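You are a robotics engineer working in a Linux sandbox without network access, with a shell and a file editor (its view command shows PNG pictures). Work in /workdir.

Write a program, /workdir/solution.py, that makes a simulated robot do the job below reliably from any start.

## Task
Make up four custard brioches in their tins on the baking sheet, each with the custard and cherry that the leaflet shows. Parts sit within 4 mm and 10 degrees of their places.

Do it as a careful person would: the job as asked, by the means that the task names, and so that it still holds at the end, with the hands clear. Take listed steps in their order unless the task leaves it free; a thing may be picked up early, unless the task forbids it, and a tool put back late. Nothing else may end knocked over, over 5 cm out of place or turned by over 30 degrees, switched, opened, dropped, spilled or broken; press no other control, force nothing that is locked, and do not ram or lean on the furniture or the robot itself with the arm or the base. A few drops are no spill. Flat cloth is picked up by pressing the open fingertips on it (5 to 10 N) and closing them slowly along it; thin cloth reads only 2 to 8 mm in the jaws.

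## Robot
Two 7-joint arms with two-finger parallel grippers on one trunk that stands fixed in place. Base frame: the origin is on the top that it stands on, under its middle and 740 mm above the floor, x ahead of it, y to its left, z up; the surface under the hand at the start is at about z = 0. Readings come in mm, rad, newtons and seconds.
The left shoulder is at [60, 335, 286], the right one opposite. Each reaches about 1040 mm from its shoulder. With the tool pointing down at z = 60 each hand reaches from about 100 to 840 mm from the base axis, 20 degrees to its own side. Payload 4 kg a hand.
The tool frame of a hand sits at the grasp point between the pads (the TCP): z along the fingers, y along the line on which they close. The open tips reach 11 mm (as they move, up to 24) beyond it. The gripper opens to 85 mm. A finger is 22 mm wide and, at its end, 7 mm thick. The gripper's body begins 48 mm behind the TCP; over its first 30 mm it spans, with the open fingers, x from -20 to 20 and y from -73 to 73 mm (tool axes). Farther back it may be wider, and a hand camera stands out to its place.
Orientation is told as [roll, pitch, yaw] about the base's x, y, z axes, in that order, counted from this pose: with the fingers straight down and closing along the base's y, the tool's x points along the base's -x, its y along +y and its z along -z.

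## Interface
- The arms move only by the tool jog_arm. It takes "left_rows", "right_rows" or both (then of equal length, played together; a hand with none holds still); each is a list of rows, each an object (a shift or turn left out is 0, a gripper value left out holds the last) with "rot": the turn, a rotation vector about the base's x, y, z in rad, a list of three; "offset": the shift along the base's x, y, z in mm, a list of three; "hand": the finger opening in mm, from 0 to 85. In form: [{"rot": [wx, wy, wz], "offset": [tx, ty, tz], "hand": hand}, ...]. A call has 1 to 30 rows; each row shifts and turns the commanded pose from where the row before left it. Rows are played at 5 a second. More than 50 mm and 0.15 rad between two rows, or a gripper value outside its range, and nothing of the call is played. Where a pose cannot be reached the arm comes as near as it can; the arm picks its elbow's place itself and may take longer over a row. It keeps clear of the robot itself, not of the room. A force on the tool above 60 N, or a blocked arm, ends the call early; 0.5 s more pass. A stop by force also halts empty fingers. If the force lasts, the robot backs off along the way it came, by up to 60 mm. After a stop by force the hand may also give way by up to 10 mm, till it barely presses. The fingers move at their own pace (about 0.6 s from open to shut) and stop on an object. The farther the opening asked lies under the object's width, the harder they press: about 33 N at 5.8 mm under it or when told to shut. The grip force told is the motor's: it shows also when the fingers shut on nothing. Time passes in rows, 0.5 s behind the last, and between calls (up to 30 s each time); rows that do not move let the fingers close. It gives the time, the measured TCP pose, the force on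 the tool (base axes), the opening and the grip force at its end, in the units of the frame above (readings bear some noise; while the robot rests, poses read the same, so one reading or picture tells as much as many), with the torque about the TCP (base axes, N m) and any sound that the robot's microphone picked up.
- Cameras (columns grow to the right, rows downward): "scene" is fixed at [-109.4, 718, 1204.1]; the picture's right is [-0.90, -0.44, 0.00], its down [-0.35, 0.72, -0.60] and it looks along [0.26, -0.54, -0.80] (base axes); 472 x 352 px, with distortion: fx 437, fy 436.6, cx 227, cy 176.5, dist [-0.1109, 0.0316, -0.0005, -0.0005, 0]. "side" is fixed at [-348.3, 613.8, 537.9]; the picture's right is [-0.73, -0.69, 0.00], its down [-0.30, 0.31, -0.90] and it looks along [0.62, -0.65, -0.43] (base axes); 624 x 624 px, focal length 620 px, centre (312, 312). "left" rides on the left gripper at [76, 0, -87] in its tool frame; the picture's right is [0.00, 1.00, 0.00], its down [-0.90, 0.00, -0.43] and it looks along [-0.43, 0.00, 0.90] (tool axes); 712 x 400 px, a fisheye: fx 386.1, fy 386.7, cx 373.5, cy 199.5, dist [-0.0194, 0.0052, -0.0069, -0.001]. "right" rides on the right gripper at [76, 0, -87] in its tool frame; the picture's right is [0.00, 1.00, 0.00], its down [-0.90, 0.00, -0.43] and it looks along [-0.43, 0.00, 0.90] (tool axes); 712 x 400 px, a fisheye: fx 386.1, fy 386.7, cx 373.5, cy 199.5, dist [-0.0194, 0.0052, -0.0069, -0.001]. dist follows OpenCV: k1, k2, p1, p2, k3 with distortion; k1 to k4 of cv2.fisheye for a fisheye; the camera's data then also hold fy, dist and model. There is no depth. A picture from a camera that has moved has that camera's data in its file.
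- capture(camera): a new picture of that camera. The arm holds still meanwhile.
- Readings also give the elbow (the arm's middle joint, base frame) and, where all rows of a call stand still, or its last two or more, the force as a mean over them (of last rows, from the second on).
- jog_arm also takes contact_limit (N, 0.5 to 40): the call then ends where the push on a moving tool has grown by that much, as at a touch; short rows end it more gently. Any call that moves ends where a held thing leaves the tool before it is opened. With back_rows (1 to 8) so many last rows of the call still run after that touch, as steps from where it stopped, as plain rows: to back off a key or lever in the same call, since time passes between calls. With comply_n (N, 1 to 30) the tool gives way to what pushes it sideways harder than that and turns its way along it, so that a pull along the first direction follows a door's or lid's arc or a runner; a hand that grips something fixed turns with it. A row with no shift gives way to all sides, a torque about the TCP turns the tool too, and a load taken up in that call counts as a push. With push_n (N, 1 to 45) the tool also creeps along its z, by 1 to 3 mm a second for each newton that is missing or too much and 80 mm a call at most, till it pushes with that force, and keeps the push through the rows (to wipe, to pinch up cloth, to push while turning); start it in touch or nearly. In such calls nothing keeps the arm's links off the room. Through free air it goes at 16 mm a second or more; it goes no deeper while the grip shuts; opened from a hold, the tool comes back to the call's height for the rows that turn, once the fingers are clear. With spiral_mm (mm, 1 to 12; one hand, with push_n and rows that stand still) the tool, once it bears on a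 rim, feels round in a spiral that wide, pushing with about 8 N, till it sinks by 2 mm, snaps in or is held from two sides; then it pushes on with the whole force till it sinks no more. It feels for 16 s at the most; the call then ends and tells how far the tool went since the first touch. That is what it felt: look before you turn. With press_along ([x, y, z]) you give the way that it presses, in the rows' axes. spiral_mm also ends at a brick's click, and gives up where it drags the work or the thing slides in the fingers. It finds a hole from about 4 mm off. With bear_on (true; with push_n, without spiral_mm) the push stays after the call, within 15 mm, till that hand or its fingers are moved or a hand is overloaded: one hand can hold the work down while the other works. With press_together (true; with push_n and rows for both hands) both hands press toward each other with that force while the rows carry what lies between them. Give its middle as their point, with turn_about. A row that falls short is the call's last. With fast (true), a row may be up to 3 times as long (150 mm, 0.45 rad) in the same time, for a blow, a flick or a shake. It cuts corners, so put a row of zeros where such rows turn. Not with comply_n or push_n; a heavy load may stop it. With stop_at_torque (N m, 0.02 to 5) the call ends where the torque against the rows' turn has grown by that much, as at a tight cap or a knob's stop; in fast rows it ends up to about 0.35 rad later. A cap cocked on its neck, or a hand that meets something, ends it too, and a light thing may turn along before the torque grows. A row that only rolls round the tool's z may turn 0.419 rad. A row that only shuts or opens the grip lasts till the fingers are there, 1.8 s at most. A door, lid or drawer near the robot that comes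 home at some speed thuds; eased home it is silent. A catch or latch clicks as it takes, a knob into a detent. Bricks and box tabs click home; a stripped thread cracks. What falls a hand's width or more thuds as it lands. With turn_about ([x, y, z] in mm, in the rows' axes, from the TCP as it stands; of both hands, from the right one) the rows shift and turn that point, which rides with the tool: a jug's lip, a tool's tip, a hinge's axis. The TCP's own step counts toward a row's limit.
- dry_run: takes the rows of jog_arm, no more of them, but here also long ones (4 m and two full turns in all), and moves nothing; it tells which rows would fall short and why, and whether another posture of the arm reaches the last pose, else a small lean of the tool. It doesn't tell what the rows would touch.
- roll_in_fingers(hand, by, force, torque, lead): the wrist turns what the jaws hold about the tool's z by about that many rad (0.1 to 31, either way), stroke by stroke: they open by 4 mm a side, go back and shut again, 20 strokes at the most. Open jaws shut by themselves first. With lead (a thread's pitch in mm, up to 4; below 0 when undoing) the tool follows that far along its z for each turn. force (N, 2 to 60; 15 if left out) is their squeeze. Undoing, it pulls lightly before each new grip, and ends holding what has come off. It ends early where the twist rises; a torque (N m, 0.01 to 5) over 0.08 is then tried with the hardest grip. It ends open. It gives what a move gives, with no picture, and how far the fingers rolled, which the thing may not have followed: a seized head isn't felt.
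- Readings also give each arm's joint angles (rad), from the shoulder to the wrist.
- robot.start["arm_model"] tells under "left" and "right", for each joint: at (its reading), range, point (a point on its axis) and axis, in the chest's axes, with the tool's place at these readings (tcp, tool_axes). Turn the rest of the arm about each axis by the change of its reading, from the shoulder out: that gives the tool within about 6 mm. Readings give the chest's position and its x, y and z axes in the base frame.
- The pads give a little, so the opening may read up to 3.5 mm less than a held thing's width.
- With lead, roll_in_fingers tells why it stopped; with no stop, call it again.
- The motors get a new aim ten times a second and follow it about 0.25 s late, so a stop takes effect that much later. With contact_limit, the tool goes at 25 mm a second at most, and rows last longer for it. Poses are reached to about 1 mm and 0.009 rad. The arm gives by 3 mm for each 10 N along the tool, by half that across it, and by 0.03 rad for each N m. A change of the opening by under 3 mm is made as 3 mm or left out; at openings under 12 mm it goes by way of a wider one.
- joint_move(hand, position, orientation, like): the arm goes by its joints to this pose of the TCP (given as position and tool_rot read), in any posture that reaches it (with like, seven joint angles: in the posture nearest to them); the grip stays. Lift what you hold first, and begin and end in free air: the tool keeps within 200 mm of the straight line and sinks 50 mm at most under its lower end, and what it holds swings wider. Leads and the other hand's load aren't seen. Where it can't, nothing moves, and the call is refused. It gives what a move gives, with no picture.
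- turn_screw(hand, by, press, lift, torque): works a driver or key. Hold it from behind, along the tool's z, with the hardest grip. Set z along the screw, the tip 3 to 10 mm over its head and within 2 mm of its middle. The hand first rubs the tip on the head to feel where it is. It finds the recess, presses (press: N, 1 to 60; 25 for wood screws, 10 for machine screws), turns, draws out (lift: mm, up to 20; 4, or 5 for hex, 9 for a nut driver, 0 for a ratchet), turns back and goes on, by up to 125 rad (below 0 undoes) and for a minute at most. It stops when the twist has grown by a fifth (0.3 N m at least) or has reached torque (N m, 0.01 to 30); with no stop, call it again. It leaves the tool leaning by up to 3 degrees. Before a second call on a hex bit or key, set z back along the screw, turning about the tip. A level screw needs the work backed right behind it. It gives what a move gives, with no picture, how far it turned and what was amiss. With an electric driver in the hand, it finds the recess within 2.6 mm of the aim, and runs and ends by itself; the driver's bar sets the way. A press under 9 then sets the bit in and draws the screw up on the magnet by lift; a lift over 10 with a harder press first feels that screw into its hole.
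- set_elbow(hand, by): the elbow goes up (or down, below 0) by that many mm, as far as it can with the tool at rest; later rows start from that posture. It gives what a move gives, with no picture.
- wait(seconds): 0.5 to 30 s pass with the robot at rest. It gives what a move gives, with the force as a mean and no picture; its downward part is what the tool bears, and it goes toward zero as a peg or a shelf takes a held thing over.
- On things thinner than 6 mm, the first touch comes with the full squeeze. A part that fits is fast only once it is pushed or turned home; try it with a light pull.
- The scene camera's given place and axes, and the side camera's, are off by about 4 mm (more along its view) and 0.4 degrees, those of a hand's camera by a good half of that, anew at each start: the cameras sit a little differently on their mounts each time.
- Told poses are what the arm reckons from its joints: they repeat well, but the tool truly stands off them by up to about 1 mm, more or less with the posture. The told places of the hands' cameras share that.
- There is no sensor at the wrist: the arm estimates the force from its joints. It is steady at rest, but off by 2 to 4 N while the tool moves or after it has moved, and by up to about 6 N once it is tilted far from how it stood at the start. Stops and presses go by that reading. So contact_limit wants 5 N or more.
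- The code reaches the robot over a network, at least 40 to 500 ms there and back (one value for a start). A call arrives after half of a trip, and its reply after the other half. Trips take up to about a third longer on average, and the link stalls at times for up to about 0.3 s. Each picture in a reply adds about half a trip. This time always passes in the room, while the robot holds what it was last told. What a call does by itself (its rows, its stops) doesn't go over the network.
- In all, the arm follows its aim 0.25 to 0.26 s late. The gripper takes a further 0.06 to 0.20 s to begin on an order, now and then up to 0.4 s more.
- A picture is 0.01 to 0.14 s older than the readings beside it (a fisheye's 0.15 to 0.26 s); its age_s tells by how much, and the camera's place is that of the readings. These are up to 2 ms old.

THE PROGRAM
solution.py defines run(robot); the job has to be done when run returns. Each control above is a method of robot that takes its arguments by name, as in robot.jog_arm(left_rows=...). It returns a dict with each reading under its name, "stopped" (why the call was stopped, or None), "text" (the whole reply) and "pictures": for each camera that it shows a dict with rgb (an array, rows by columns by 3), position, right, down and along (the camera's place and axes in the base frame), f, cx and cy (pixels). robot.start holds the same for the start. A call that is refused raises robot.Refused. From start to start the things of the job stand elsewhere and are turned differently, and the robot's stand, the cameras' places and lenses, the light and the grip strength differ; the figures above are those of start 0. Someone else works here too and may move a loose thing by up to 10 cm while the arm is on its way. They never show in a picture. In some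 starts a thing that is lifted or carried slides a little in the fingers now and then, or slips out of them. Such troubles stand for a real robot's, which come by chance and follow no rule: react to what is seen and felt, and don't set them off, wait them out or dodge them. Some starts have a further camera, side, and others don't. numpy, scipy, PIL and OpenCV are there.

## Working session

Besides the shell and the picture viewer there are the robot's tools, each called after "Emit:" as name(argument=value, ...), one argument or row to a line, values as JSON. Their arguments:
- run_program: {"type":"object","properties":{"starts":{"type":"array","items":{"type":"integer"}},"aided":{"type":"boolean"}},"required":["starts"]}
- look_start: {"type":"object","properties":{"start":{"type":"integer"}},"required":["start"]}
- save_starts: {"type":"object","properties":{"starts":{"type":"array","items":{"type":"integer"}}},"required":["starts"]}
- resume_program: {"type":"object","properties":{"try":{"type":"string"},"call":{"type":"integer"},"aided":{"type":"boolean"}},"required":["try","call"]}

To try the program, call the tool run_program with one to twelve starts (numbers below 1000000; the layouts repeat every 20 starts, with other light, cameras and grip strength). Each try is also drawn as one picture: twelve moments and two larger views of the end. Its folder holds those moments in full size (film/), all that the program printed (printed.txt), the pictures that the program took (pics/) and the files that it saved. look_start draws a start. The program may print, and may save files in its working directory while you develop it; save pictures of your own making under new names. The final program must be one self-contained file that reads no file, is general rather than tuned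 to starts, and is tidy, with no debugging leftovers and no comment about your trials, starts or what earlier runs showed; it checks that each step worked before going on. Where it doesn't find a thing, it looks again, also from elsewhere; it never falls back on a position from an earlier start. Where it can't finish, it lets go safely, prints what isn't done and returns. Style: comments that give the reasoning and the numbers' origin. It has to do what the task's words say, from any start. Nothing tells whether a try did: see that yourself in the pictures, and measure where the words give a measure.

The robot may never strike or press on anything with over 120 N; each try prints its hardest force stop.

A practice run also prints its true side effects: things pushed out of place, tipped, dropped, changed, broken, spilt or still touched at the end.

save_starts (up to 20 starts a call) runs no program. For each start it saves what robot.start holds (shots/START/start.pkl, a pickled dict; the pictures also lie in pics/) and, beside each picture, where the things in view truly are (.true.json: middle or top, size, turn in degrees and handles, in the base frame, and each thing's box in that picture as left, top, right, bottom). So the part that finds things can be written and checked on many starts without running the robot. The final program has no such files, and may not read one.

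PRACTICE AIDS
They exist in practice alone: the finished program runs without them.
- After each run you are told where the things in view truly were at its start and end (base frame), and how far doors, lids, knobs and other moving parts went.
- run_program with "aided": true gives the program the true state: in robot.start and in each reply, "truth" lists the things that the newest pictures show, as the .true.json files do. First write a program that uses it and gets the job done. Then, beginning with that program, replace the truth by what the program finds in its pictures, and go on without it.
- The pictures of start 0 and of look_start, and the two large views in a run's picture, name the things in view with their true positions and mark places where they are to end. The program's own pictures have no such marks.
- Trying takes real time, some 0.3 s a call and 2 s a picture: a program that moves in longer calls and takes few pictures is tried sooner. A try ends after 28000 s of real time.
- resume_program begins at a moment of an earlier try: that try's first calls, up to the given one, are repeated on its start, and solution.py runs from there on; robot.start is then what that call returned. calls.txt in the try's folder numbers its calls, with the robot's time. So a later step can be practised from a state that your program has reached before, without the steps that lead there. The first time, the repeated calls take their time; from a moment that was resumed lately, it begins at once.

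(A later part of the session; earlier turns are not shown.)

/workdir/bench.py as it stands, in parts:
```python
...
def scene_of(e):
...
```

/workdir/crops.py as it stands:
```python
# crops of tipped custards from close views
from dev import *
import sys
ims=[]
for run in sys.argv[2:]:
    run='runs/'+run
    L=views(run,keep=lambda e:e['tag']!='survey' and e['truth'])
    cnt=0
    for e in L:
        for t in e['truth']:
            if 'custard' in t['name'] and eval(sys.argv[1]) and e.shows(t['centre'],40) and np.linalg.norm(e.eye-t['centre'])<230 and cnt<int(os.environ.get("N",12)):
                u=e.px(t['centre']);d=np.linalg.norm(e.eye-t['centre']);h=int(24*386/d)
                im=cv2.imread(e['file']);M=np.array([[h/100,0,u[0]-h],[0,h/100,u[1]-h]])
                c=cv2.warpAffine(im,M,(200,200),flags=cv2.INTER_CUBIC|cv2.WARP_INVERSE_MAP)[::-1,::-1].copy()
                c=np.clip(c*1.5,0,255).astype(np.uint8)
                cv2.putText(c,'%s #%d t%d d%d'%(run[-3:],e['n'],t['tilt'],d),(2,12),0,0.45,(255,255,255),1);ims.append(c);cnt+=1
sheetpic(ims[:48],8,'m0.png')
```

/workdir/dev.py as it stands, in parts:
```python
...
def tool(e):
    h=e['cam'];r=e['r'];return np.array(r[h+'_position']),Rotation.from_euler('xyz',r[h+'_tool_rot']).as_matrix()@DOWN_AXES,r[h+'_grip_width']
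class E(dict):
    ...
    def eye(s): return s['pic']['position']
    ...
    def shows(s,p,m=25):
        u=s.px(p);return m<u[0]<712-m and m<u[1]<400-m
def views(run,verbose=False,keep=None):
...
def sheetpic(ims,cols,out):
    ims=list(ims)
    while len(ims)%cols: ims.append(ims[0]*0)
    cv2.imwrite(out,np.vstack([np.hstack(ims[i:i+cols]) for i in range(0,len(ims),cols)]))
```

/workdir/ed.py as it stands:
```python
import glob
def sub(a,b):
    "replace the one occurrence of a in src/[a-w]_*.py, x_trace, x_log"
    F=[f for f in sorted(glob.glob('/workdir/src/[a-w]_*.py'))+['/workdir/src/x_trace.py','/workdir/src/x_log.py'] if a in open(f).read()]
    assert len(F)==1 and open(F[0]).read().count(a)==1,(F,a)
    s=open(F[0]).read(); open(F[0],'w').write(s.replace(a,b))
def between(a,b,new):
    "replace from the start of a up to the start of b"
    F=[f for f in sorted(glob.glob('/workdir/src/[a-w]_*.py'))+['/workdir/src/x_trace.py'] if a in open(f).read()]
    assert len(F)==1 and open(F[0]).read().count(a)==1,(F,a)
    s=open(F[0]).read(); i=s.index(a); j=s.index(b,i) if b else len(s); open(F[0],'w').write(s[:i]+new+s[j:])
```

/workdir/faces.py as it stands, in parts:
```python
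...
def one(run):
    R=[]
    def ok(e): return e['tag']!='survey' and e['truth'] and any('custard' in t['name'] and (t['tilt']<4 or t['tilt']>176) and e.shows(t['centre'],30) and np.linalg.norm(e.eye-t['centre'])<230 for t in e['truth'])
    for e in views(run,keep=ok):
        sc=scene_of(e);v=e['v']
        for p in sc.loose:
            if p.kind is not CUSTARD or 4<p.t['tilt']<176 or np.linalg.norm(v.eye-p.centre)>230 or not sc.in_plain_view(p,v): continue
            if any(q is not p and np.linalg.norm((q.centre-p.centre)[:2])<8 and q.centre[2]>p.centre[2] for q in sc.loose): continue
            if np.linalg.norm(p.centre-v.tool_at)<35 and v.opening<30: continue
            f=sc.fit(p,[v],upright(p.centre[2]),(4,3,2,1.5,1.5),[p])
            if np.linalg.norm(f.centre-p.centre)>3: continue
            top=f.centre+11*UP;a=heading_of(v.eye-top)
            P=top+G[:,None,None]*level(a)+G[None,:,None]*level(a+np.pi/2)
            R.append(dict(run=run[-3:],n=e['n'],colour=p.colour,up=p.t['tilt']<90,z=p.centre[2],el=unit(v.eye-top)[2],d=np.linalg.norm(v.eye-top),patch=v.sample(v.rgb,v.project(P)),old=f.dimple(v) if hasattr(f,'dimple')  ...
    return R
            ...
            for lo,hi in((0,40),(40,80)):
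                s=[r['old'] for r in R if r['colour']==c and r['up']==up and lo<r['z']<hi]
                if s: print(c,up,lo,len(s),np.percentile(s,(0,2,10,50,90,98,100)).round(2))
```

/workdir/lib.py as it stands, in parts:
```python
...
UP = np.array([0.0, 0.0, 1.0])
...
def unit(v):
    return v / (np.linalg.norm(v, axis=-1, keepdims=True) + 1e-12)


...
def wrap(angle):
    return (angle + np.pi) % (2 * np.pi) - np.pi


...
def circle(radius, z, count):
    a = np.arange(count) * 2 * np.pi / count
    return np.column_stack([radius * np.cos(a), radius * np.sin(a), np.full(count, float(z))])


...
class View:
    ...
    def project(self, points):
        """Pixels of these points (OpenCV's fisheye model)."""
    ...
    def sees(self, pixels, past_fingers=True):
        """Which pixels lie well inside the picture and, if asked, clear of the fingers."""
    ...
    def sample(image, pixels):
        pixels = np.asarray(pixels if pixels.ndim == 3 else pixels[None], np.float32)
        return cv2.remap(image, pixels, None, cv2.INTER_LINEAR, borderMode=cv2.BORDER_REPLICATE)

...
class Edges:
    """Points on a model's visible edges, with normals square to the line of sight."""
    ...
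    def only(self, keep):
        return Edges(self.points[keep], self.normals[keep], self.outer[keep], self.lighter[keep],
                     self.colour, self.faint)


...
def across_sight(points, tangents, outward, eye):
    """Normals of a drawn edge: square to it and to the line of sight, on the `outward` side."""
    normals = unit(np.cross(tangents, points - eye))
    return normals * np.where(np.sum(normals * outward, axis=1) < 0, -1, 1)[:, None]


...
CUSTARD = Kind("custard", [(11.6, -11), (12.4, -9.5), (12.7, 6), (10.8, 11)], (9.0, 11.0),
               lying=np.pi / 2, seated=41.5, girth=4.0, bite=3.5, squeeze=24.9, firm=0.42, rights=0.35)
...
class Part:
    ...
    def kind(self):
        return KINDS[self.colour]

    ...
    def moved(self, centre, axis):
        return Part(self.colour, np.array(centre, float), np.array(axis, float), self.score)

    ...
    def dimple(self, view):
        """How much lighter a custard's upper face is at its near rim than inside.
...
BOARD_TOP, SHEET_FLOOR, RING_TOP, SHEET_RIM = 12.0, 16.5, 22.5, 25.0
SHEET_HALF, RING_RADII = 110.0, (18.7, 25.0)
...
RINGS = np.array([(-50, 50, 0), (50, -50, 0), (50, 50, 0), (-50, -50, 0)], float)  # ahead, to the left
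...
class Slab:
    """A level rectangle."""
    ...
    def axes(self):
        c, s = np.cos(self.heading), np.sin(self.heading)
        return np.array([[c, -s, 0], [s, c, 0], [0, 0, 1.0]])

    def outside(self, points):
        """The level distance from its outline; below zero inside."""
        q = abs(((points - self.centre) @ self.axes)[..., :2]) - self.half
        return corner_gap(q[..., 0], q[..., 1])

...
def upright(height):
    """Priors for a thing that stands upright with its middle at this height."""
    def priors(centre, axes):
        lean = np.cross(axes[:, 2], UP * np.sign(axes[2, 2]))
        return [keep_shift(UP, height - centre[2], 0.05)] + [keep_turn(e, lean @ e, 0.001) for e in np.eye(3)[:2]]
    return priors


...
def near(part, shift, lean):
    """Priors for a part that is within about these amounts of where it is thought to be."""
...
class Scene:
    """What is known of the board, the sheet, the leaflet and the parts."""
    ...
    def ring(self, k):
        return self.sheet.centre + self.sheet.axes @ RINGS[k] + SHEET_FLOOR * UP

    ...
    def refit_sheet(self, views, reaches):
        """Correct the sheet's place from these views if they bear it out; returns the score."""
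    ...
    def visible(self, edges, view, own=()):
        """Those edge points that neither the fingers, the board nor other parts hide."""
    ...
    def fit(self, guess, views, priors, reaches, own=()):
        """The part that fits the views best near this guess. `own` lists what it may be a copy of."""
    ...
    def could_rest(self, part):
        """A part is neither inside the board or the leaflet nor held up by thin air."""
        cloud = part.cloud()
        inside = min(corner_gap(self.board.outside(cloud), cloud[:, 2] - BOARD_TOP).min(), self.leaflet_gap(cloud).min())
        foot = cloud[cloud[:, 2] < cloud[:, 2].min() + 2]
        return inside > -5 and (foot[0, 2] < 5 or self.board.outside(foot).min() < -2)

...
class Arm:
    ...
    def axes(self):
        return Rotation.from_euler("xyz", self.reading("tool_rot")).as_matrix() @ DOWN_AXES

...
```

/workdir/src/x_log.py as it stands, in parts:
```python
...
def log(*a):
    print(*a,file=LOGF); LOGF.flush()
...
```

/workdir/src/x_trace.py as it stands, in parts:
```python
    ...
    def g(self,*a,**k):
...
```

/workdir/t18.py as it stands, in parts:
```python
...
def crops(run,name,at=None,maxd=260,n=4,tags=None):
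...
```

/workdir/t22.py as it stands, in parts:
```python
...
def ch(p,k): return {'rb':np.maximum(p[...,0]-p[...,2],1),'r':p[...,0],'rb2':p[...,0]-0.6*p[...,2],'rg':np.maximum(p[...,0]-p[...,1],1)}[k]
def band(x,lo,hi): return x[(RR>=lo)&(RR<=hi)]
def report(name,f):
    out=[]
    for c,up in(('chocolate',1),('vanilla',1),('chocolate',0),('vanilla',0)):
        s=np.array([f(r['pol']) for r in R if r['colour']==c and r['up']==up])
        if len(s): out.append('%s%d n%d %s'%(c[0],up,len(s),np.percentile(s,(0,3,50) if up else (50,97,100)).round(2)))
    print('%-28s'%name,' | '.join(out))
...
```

```bash
cd /workdir && cat > t23.py <<'EOF'
from t22 import *
sel=abs(wrap(A))<1.2
def f1(p):
    x=np.log(ch(p,'rb2'));return np.mean((band(x,9,10.5).mean(0)+band(x,1,4).mean(0)-2*band(x,5,7.5).mean(0))[sel])
def f2(p):
    x=np.log(ch(p,'rb2'));return np.mean((band(x,8.5,10).mean(0)-band(x,2,5).mean(0)))
def f3(p):
    # rim over trough on the near side, less the face's overall slope
    x=np.log(ch(p,'rb2'));m=(RR>=2)&(RR<=9.5)
    X=np.stack([np.ones((m.sum(),48)),RR[m,None]*np.cos(A),RR[m,None]*np.sin(A)],-1).reshape(-1,3);c=np.linalg.lstsq(X,x[m].ravel(),rcond=None)[0]
    x=x-c[1]*RR[:,None]*np.cos(A)-c[2]*RR[:,None]*np.sin(A)
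    return np.mean((band(x,9,10.5).mean(0)-band(x,4,7).mean(0))[abs(wrap(A))<1.6])
for lo,hi in((.78,.85),(.85,.92),(.92,.96),(.96,1)):
    import t22;Rall=R;t22.R=[r for r in Rall if lo<r['el']<=hi]
    for n,f in(('curve',f1),('cone',f2),('sum',lambda p:f1(p)+f2(p)),('f3',f3)): report('%s el %.2f'%(n,lo),f)
W=sorted([r for r in R if r['up']],key=lambda r:f1(r['pol'])+f2(r['pol']))[:24]
def pic(r):
    p=r['patch'];p=p/np.median(p[15:46,15:46].mean(2))*100
    c=cv2.resize(np.clip(p,0,255).astype(np.uint8)[...,::-1],(150,150),interpolation=cv2.INTER_CUBIC)
    cv2.putText(c,'%s %.2f %.2f e%.2f'%(r['run'],f1(r['pol']),f2(r['pol']),r['el']),(2,12),0,0.4,(255,255,255),1);return c
sheetpic([pic(r) for r in W],8,'m0.png')
EOF
python3 t23.py /tmp/faces.pkl
```

```text
curve el 0.78                c1 n23 [0.11 0.14 0.28] | v1 n30 [0.04 0.1  0.21]
cone el 0.78                 c1 n23 [0.08 0.09 0.18] | v1 n30 [-0.2   0.03  0.11]
sum el 0.78                  c1 n23 [0.24 0.31 0.44] | v1 n30 [-0.16  0.14  0.3 ]
f3 el 0.78                   c1 n23 [0.12 0.17 0.24] | v1 n30 [-0.15  0.07  0.18]
curve el 0.85                c1 n51 [0.25 0.25 0.37] | v1 n52 [0.11 0.16 0.29] | c0 n49 [0.   0.02 0.03]
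cone el 0.85                 c1 n51 [0.15 0.15 0.21] | v1 n52 [0.06 0.08 0.15] | c0 n49 [-0.    0.02  0.05]
sum el 0.85                  c1 n51 [0.43 0.44 0.58] | v1 n52 [0.22 0.26 0.43] | c0 n49 [-0.    0.03  0.08]
f3 el 0.85                   c1 n51 [0.2  0.22 0.3 ] | v1 n52 [0.12 0.16 0.24] | c0 n49 [-0.    0.02  0.04]
curve el 0.92                c1 n32 [0.17 0.2  0.38] | v1 n13 [0.09 0.1  0.32] | c0 n1 [0.01 0.01 0.01]
cone el 0.92                 c1 n32 [0.13 0.13 0.21] | v1 n13 [0.09 0.11 0.17] | c0 n1 [-0.01 -0.01 -0.01]
sum el 0.92                  c1 n32 [0.31 0.41 0.59] | v1 n13 [0.25 0.26 0.5 ] | c0 n1 [0.01 0.01 0.01]
f3 el 0.92                   c1 n32 [0.16 0.17 0.34] | v1 n13 [0.15 0.15 0.27] | c0 n1 [-0.01 -0.01 -0.01]
curve el 0.96                c1 n30 [-0.01  0.1   0.39] | v1 n55 [-0.    0.04  0.19] | c0 n21 [0.01 0.03 0.03]
cone el 0.96                 c1 n30 [0.15 0.2  0.27] | v1 n55 [0.15 0.16 0.21] | c0 n21 [-0.01  0.02  0.02]
sum el 0.96                  c1 n30 [0.27 0.33 0.67] | v1 n55 [0.19 0.2  0.4 ] | c0 n21 [-0.    0.02  0.02]
f3 el 0.96                   c1 n30 [0.13 0.15 0.38] | v1 n55 [0.08 0.1  0.24] | c0 n21 [-0.01  0.01  0.01]
```

View /workdir/m0.png

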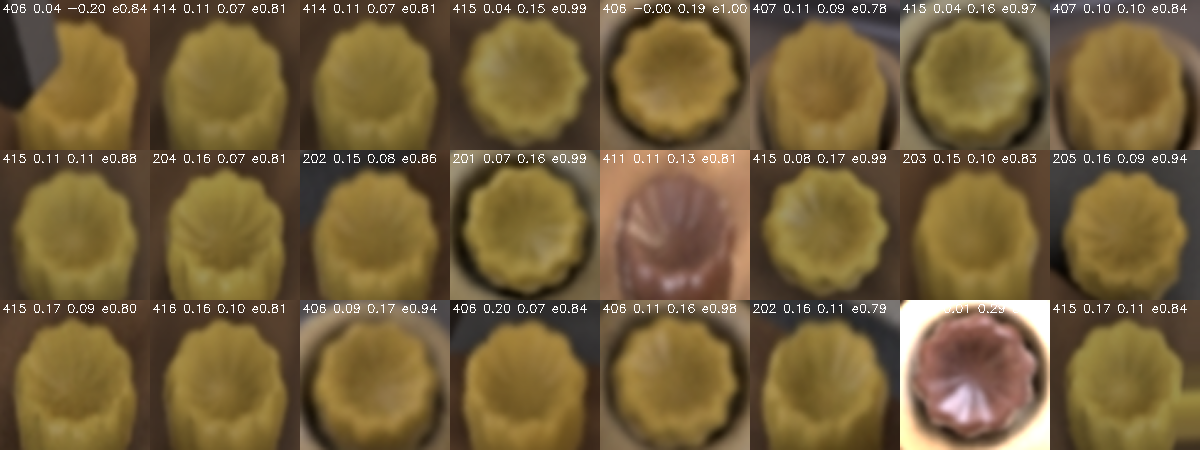

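```bash
cd /workdir && rm -rf old/src_019 && cp -r src old/src_019
python3 - <<'EOF'
from ed import sub,between
between('    def dimple(self, view):',None,'''    def dimple(self, view):
        """How plainly the end of a custard that faces this view is hollow, or None if it doesn't show well.

        Little light gets into the dimple, so the face darkens toward its middle and has a dark crescent
        just inside its near rim. Together these give 0.18 or more, and the flat foot under 0.08. Neither
        responds to an even slope of light, and taking off some blue leaves the white highlights out.
        """
        toward = unit(view.eye - self.centre)
        end = self.axis * np.sign(self.axis @ toward)
        side, angles = unit(np.cross(end, toward)), np.linspace(-np.pi, np.pi, 49)[1:, None]
        spokes = np.cos(angles) * np.cross(side, end) + np.sin(angles) * side
        radii = np.arange(1.0, 11.0, 0.5)
        pixels = view.project(self.centre + self.kind.half * end + radii[:, None, None] * spokes)
        if end @ toward < 0.72 or not view.sees(pixels).all():
            return None
        rgb = view.sample(view.rgb, pixels)
        shade = np.log(np.maximum(rgb[..., 0] - 0.6 * rgb[..., 2], 1.0))

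        def band(inner, outer, spread=np.pi):
            return shade[(radii >= inner) & (radii <= outer)][:, abs(angles[:, 0]) <= spread].mean()

        return band(8.5, 10) - band(2, 5) + band(9, 10.5, 1.2) + band(1, 4, 1.2) - 2 * band(5, 7.5, 1.2)

    def tell_ends(self, views):
        """A custard has nearly the same outline either way round, so go by its dimple where that shows."""
        if self.kind is CUSTARD:
            shown = [(self.dimple(view), np.sign((view.eye - self.centre) @ self.axis)) for view in views]
            if sum(np.clip(dimple - 0.12, -0.1, 0.1) * end for dimple, end in shown if dimple is not None) < 0:
                self.axis = -self.axis
''')
sub('''        if kind is CUSTARD:  # lying, it shows which end is which only by the broader bevel at its dimple
            about = tipped.moved(tipped.centre, -tipped.axis)
            about = self.fit(about, views, near(about, (3, 3, 0.5), 0.04), (2, 1.5, 1.5), own)
            tipped = max(tipped, about, key=lambda part: part.score * self.could_rest(part))
''','')
EOF
cat > t24.py <<'EOF'
# dimple on the sunlit upturned custard of 413 and per-elevation stats
from bench import *
L=views('runs/019_start413',keep=lambda e:803<e['n']<857)
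for e in L:
    sc=scene_of(e);sc.loose=[];p=Part('chocolate',np.array([325.5,-450.8,23.]),UP);v=e['v']
    f=sc.fit(p,[v],upright(23),(4,3,2,1.5,1.5));print(e['n'],f.centre.round(1),f.dimple(v))
EOF
python3 t24.py; sed -i "s/old=f.dimple(v) if hasattr(f,'dimple') else 0/old=f.dimple(v)/; s/if r\['colour'\]==c and r\['up'\]==up and lo/if r['old'] is not None and r['colour']==c and r['up']==up and lo/" faces.py; python3 faces.py /tmp/faces.pkl 018 019; cat t20.py
```

```text
804 [ 326.2 -450.6   23. ] -0.039956093
808 [ 325.5 -451.4   23. ] -0.05434513
811 [ 326.1 -450.    23. ] -0.06940746
814 [ 326.2 -450.3   23. ] -0.042027473
818 [ 325.7 -451.2   23. ] -0.05122757
821 [ 326.  -450.4   23. ] -0.018686295
824 [ 325.9 -450.7   23. ] -0.02145958
827 [ 324.7 -451.3   23. ] -0.046860695
830 [ 326.  -451.1   23. ] -0.056713104
833 [ 326.6 -450.6   23. ] -0.047865868
837 [ 325.6 -452.3   23. ] -0.063477516
840 [ 326.4 -451.3   23. ] -0.06006527
843 [ 324.9 -449.9   23. ] -0.034021378
846 [ 325.  -451.6   23. ] -0.027320862
849 [ 325.6 -451.3   23. ] -0.04793167
852 [ 326.7 -450.8   23. ] -0.06276417
855 [ 326.5 -450.8   23. ] -0.06674862
[25, 21, 32, 14, 19, 18, 36, 18, 22, 25, 20, 19, 26, 20, 51, 32, 48, 17]
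chocolate 1 0 84 [0.23 0.24 0.35 0.54 0.71 0.8  1.08]
chocolate 1 40 96 [0.25 0.29 0.43 0.6  0.76 0.86 0.93]
chocolate 0 0 72 [-0.06 -0.06 -0.03 -0.    0.02  0.03  0.08]
chocolate 0 40 4 [0.01 0.01 0.04 0.14 0.26 0.29 0.29]
vanilla 1 0 84 [0.17 0.17 0.19 0.34 0.52 0.58 0.61]
vanilla 1 40 85 [0.19 0.21 0.3  0.43 0.55 0.6  0.63]
from bench import *
run='runs/019_start407'
L=views(run,keep=lambda e:565<e['n']<586)
print([(e['n'],e['tag']) for e in L])
ims=[]
for e in L:
    if e['tag'] not in('leave','check_sheet'): continue
    v=e['v'];sc=scene_of(e);sc.stacks=[[p] for p in sc.loose[:4]]
    ed=sc._sheet_edges(sc.sheet.centre,sc.sheet.axes,v)
    true=sc.sheet
    out=[]
    for dx in(-2,0,2):
        sc.sheet=Slab(true.centre+[dx,0,0],true.heading,true.half); s=sc.refit_sheet([v],(4,3,2,1.5)); out.append((round(s,2),(sc.sheet.centre-true.centre)[:2].round(1)))
    print(e['n'],len(ed.points),out)
    ims.append(draw(v,ed.points))
sheetpic(ims[:4],2,'m0.png')
```

```bash
cd /workdir && cat > t25.py <<'EOF'
# rim cross-sections as seen from check_sheet views, true sheet pose
from bench import *
ims=[]
for run in ('019_start407','019_start415','019_start413','019_start410'):
    L=views('runs/'+run,keep=lambda e:e['tag']=='check_sheet' and any('sheet' in t['name'] for t in e['truth']))[:3]
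    e=L[1];v=e['v'];sc=scene_of(e);sh=sc.sheet
    im=cv2.resize(v.picture['rgb'][...,::-1],None,fx=1.1,fy=1.1)
    row=[]
    for o in circle(1.0,0,4)@sh.axes.T:
        s=np.cross(UP,o);P=sh.centre+(np.arange(90,125,0.25)[:,None,None])*o+np.arange(-100,100,1.0)[None,:,None]*s+24*UP
        c=v.sample(v.picture['rgb'][...,::-1].copy(),v.project(P));c[int((109.7-90)*4),::6]=(0,255,0)
        cv2.putText(c,'%d %d'%((v.eye-sh.centre)@o,v.eye[2]),(2,12),0,0.4,(0,0,255),1);row.append(c)
    side=np.vstack([np.hstack(row[:2]),np.hstack(row[2:])]);side=cv2.resize(side,None,fx=440/280,fy=440/280)
    ims.append(np.hstack([im,side]))
sheetpic(ims[:3],1,'m0.png')
EOF
python3 t25.py
```

```text
(no output)
```

View /workdir/m0.png

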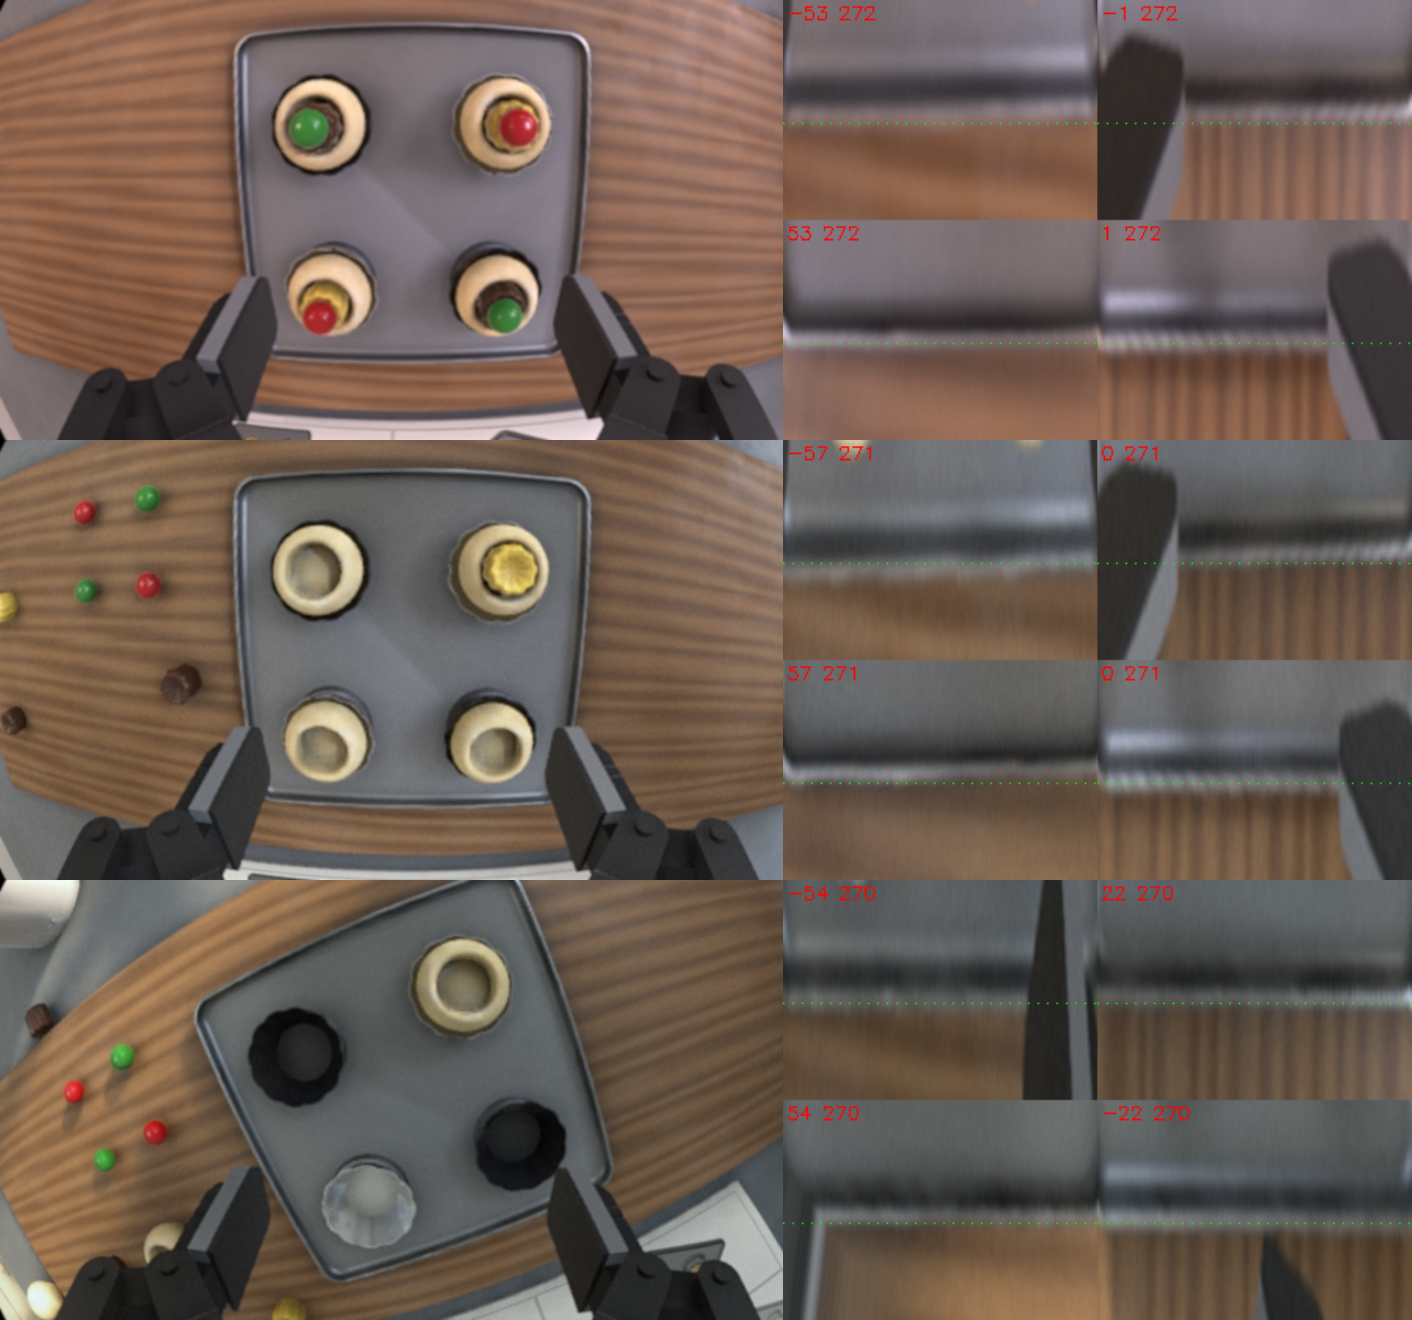

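```bash
cd /workdir && cat > t26.py <<'EOF'
# sheet refit benchmark: variants of the rim model
from bench import *
import lib
def make(rims):
    def f(self, centre, axes, view):
        along, spokes = np.linspace(-92, 92, 24)[:, None], circle(1.0, 0.0, 24)
        groups = []
        for outward in circle(1.0, 0.0, 4) @ axes.T:
            side = np.cross(UP, outward)
            if (view.eye - centre) @ outward < SHEET_HALF + 20:
              for half,z,outer,lighter in rims:
                points = centre + half * outward + along * side + z * UP
                groups.append((points, across_sight(points, side, np.tile(outward, (24, 1)), view.eye), [outer] * 24,[lighter]*24))
        for middle, stack in zip(centre + RINGS @ axes.T, self.stacks):
            if not stack and unit(view.eye - middle)[2] > 0.8:
                for radius in RING_RADII:
                    points = middle + radius * spokes + (SHEET_FLOOR + 1) * UP
                    groups.append((points, across_sight(points, np.cross(UP, spokes), spokes, view.eye), [False] * 24,[0]*24))
        points, normals, outer,lighter = (np.concatenate([g[k] for g in groups]) for k in range(4))
        edges = Edges(points, normals, outer, lighter, "grey", faint=0.08)
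        return self.visible(edges.only(np.linalg.norm(points - view.eye, axis=1) < 1.6 * view.eye[2]), view)
    return f
VAR={'outer':[(109.7,24,True,0)],'in107':[(107,24,False,1)],'in107.5':[(107.5,24,False,1)],'in108':[(108,24,False,1)],'both':[(110,24,True,0),(107.5,24,False,1)]}
def one(run):
    L=views(run,keep=lambda e:e['truth'] and any('sheet' in t['name'] for t in e['truth']));rng=np.random.default_rng(0)
    sets=[('survey',[e for e in views(run) if e['tag']=='survey'][:12],L[0],5,(10,6,4,2,1.5))]
    C=[e for e in L if e['tag']=='check_sheet'];
    if len(C)>=3: sets.append(('check',C[:3],C[1],3,(5,3,2,1.5)))
    T=[e for e in L if e['tag']=='leave' and abs(tool(e)[2]-55.5)<2 and scene_of(e).sheet.outside(tool(e)[0])<0]
    sets+=[('tin',[e],e,2,(4,3,2,1.5)) for e in T[:5]]
    T=[e for e in L if e['tag']=='leave' and tool(e)[2]<30 and scene_of(e).sheet.outside(tool(e)[0])<0]
    sets+=[('upper',[e],e,2,(4,3,2,1.5)) for e in T[:5]]
    R=[]
    for name,es,ref,amp,reaches in sets:
        vs=[e['v'] for e in es];sc=scene_of(ref);true=sc.sheet
        sc.stacks=[[p for p in sc.loose if np.linalg.norm((p.centre-sc.ring(k))[:2])<6 and p.centre[2]<75] for k in range(4)]
        starts=[Slab(true.centre+[*rng.uniform(-amp,amp,2),0],true.heading,true.half) for _ in range(4)]
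        for vn,rims in VAR.items():
            Scene._sheet_edges=make(rims);o=[]
            for s in starts:
                sc.sheet=s;sco=sc.refit_sheet(vs,reaches);o.append([*(sc.sheet.centre-true.centre)[:2],sco])
            R.append((name,vn,np.array(o),run))
    return R
if __name__=='__main__':
    R=sum(Pool(2).map(one,sorted(glob.glob('runs/01[89]*'))),[])
    for name in('survey','check','tin','upper'):
        for vn in VAR:
            A=np.array([r[2] for r in R if r[:2]==(name,vn)]);e=np.linalg.norm(A[...,:2],axis=-1)
            print('%-7s %-8s n%d'%(name,vn,len(A)),'err',np.percentile(e,(50,90,100)).round(1),'mean',A[...,:2].mean((0,1)).round(1),'spread',np.percentile(np.ptp(A[...,:2],axis=1).max(1),(50,90,100)).round(1),'score',np.percentile(A[...,2],(0,5,50)).round(2))
EOF
time python3 t26.py
```

```text
survey  outer    n18 err [1.1 2.4 2.7] mean [ 0.1 -0.8] spread [1.7 2.4 2.7] score [0.55 0.56 0.6 ]
survey  in107    n18 err [1.2 2.1 2.4] mean [-0.  -0.6] spread [1.9 2.6 2.9] score [0.51 0.53 0.58]
survey  in107.5  n18 err [1.1 1.8 2.4] mean [ 0.1 -0.7] spread [1.3 2.5 2.8] score [0.51 0.53 0.58]
survey  in108    n18 err [1.3 2.1 2.5] mean [ 0.2 -0.8] spread [1.8 2.8 2.9] score [0.5  0.52 0.57]
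survey  both     n18 err [0.9 1.3 1.9] mean [ 0.  -0.3] spread [0.2 0.4 1.2] score [0.59 0.59 0.63]
check   outer    n18 err [2.2 3.2 3.6] mean [ 1.5 -0.8] spread [2.1 2.3 2.4] score [0.56 0.57 0.71]
check   in107    n18 err [0.7 1.2 1.4] mean [0.1 0.1] spread [0.  0.  1.3] score [0.59 0.64 0.85]
check   in107.5  n18 err [0.7 1.2 1.7] mean [0.3 0. ] spread [0.  0.  1.8] score [0.59 0.65 0.89]
check   in108    n18 err [1.  1.5 1.9] mean [ 0.6 -0.1] spread [0.1 0.4 2.3] score [0.55 0.61 0.77]
check   both     n18 err [0.8 1.3 1.8] mean [0.3 0. ] spread [0.  0.  1.8] score [0.61 0.7  0.88]
tin     outer    n45 err [1.2 2.  3.4] mean [0.6 0.1] spread [1.8 2.6 3.2] score [0.39 0.53 0.62]
tin     in107    n45 err [1.  1.7 3.6] mean [0.5 0.2] spread [0.2 2.1 3.1] score [0.38 0.47 0.59]
tin     in107.5  n45 err [0.9 1.5 3.4] mean [0.4 0.2] spread [0.2 1.3 2.8] score [0.44 0.49 0.62]
tin     in108    n45 err [0.9 1.4 3.2] mean [0.3 0.1] spread [0.7 1.7 3.3] score [0.44 0.47 0.59]
tin     both     n45 err [0.9 1.6 3.4] mean [0.5 0.2] spread [0.1 1.9 2.9] score [0.33 0.54 0.67]
upper   outer    n90 err [1.  2.1 3. ] mean [ 0.2 -0. ] spread [1.9 2.5 3.5] score [0.62 0.73 0.88]
upper   in107    n90 err [0.8 1.4 2.3] mean [0.  0.1] spread [0.  0.1 1.8] score [0.52 0.61 0.84]
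upper   in107.5  n90 err [0.7 1.3 1.8] mean [-0.   0.1] spread [0.  0.1 0.2] score [0.67 0.72 0.89]
upper   in108    n90 err [0.9 1.9 2.7] mean [-0.1  0.1] spread [0.  0.2 2.1] score [0.6  0.66 0.82]
upper   both     n90 err [0.7 1.5 3.2] mean [0.  0.1] spread [0.  2.4 2.7] score [0.43 0.7  0.88]
real	0m30.853s
user	0m59.245s
sys	0m0.641s
```

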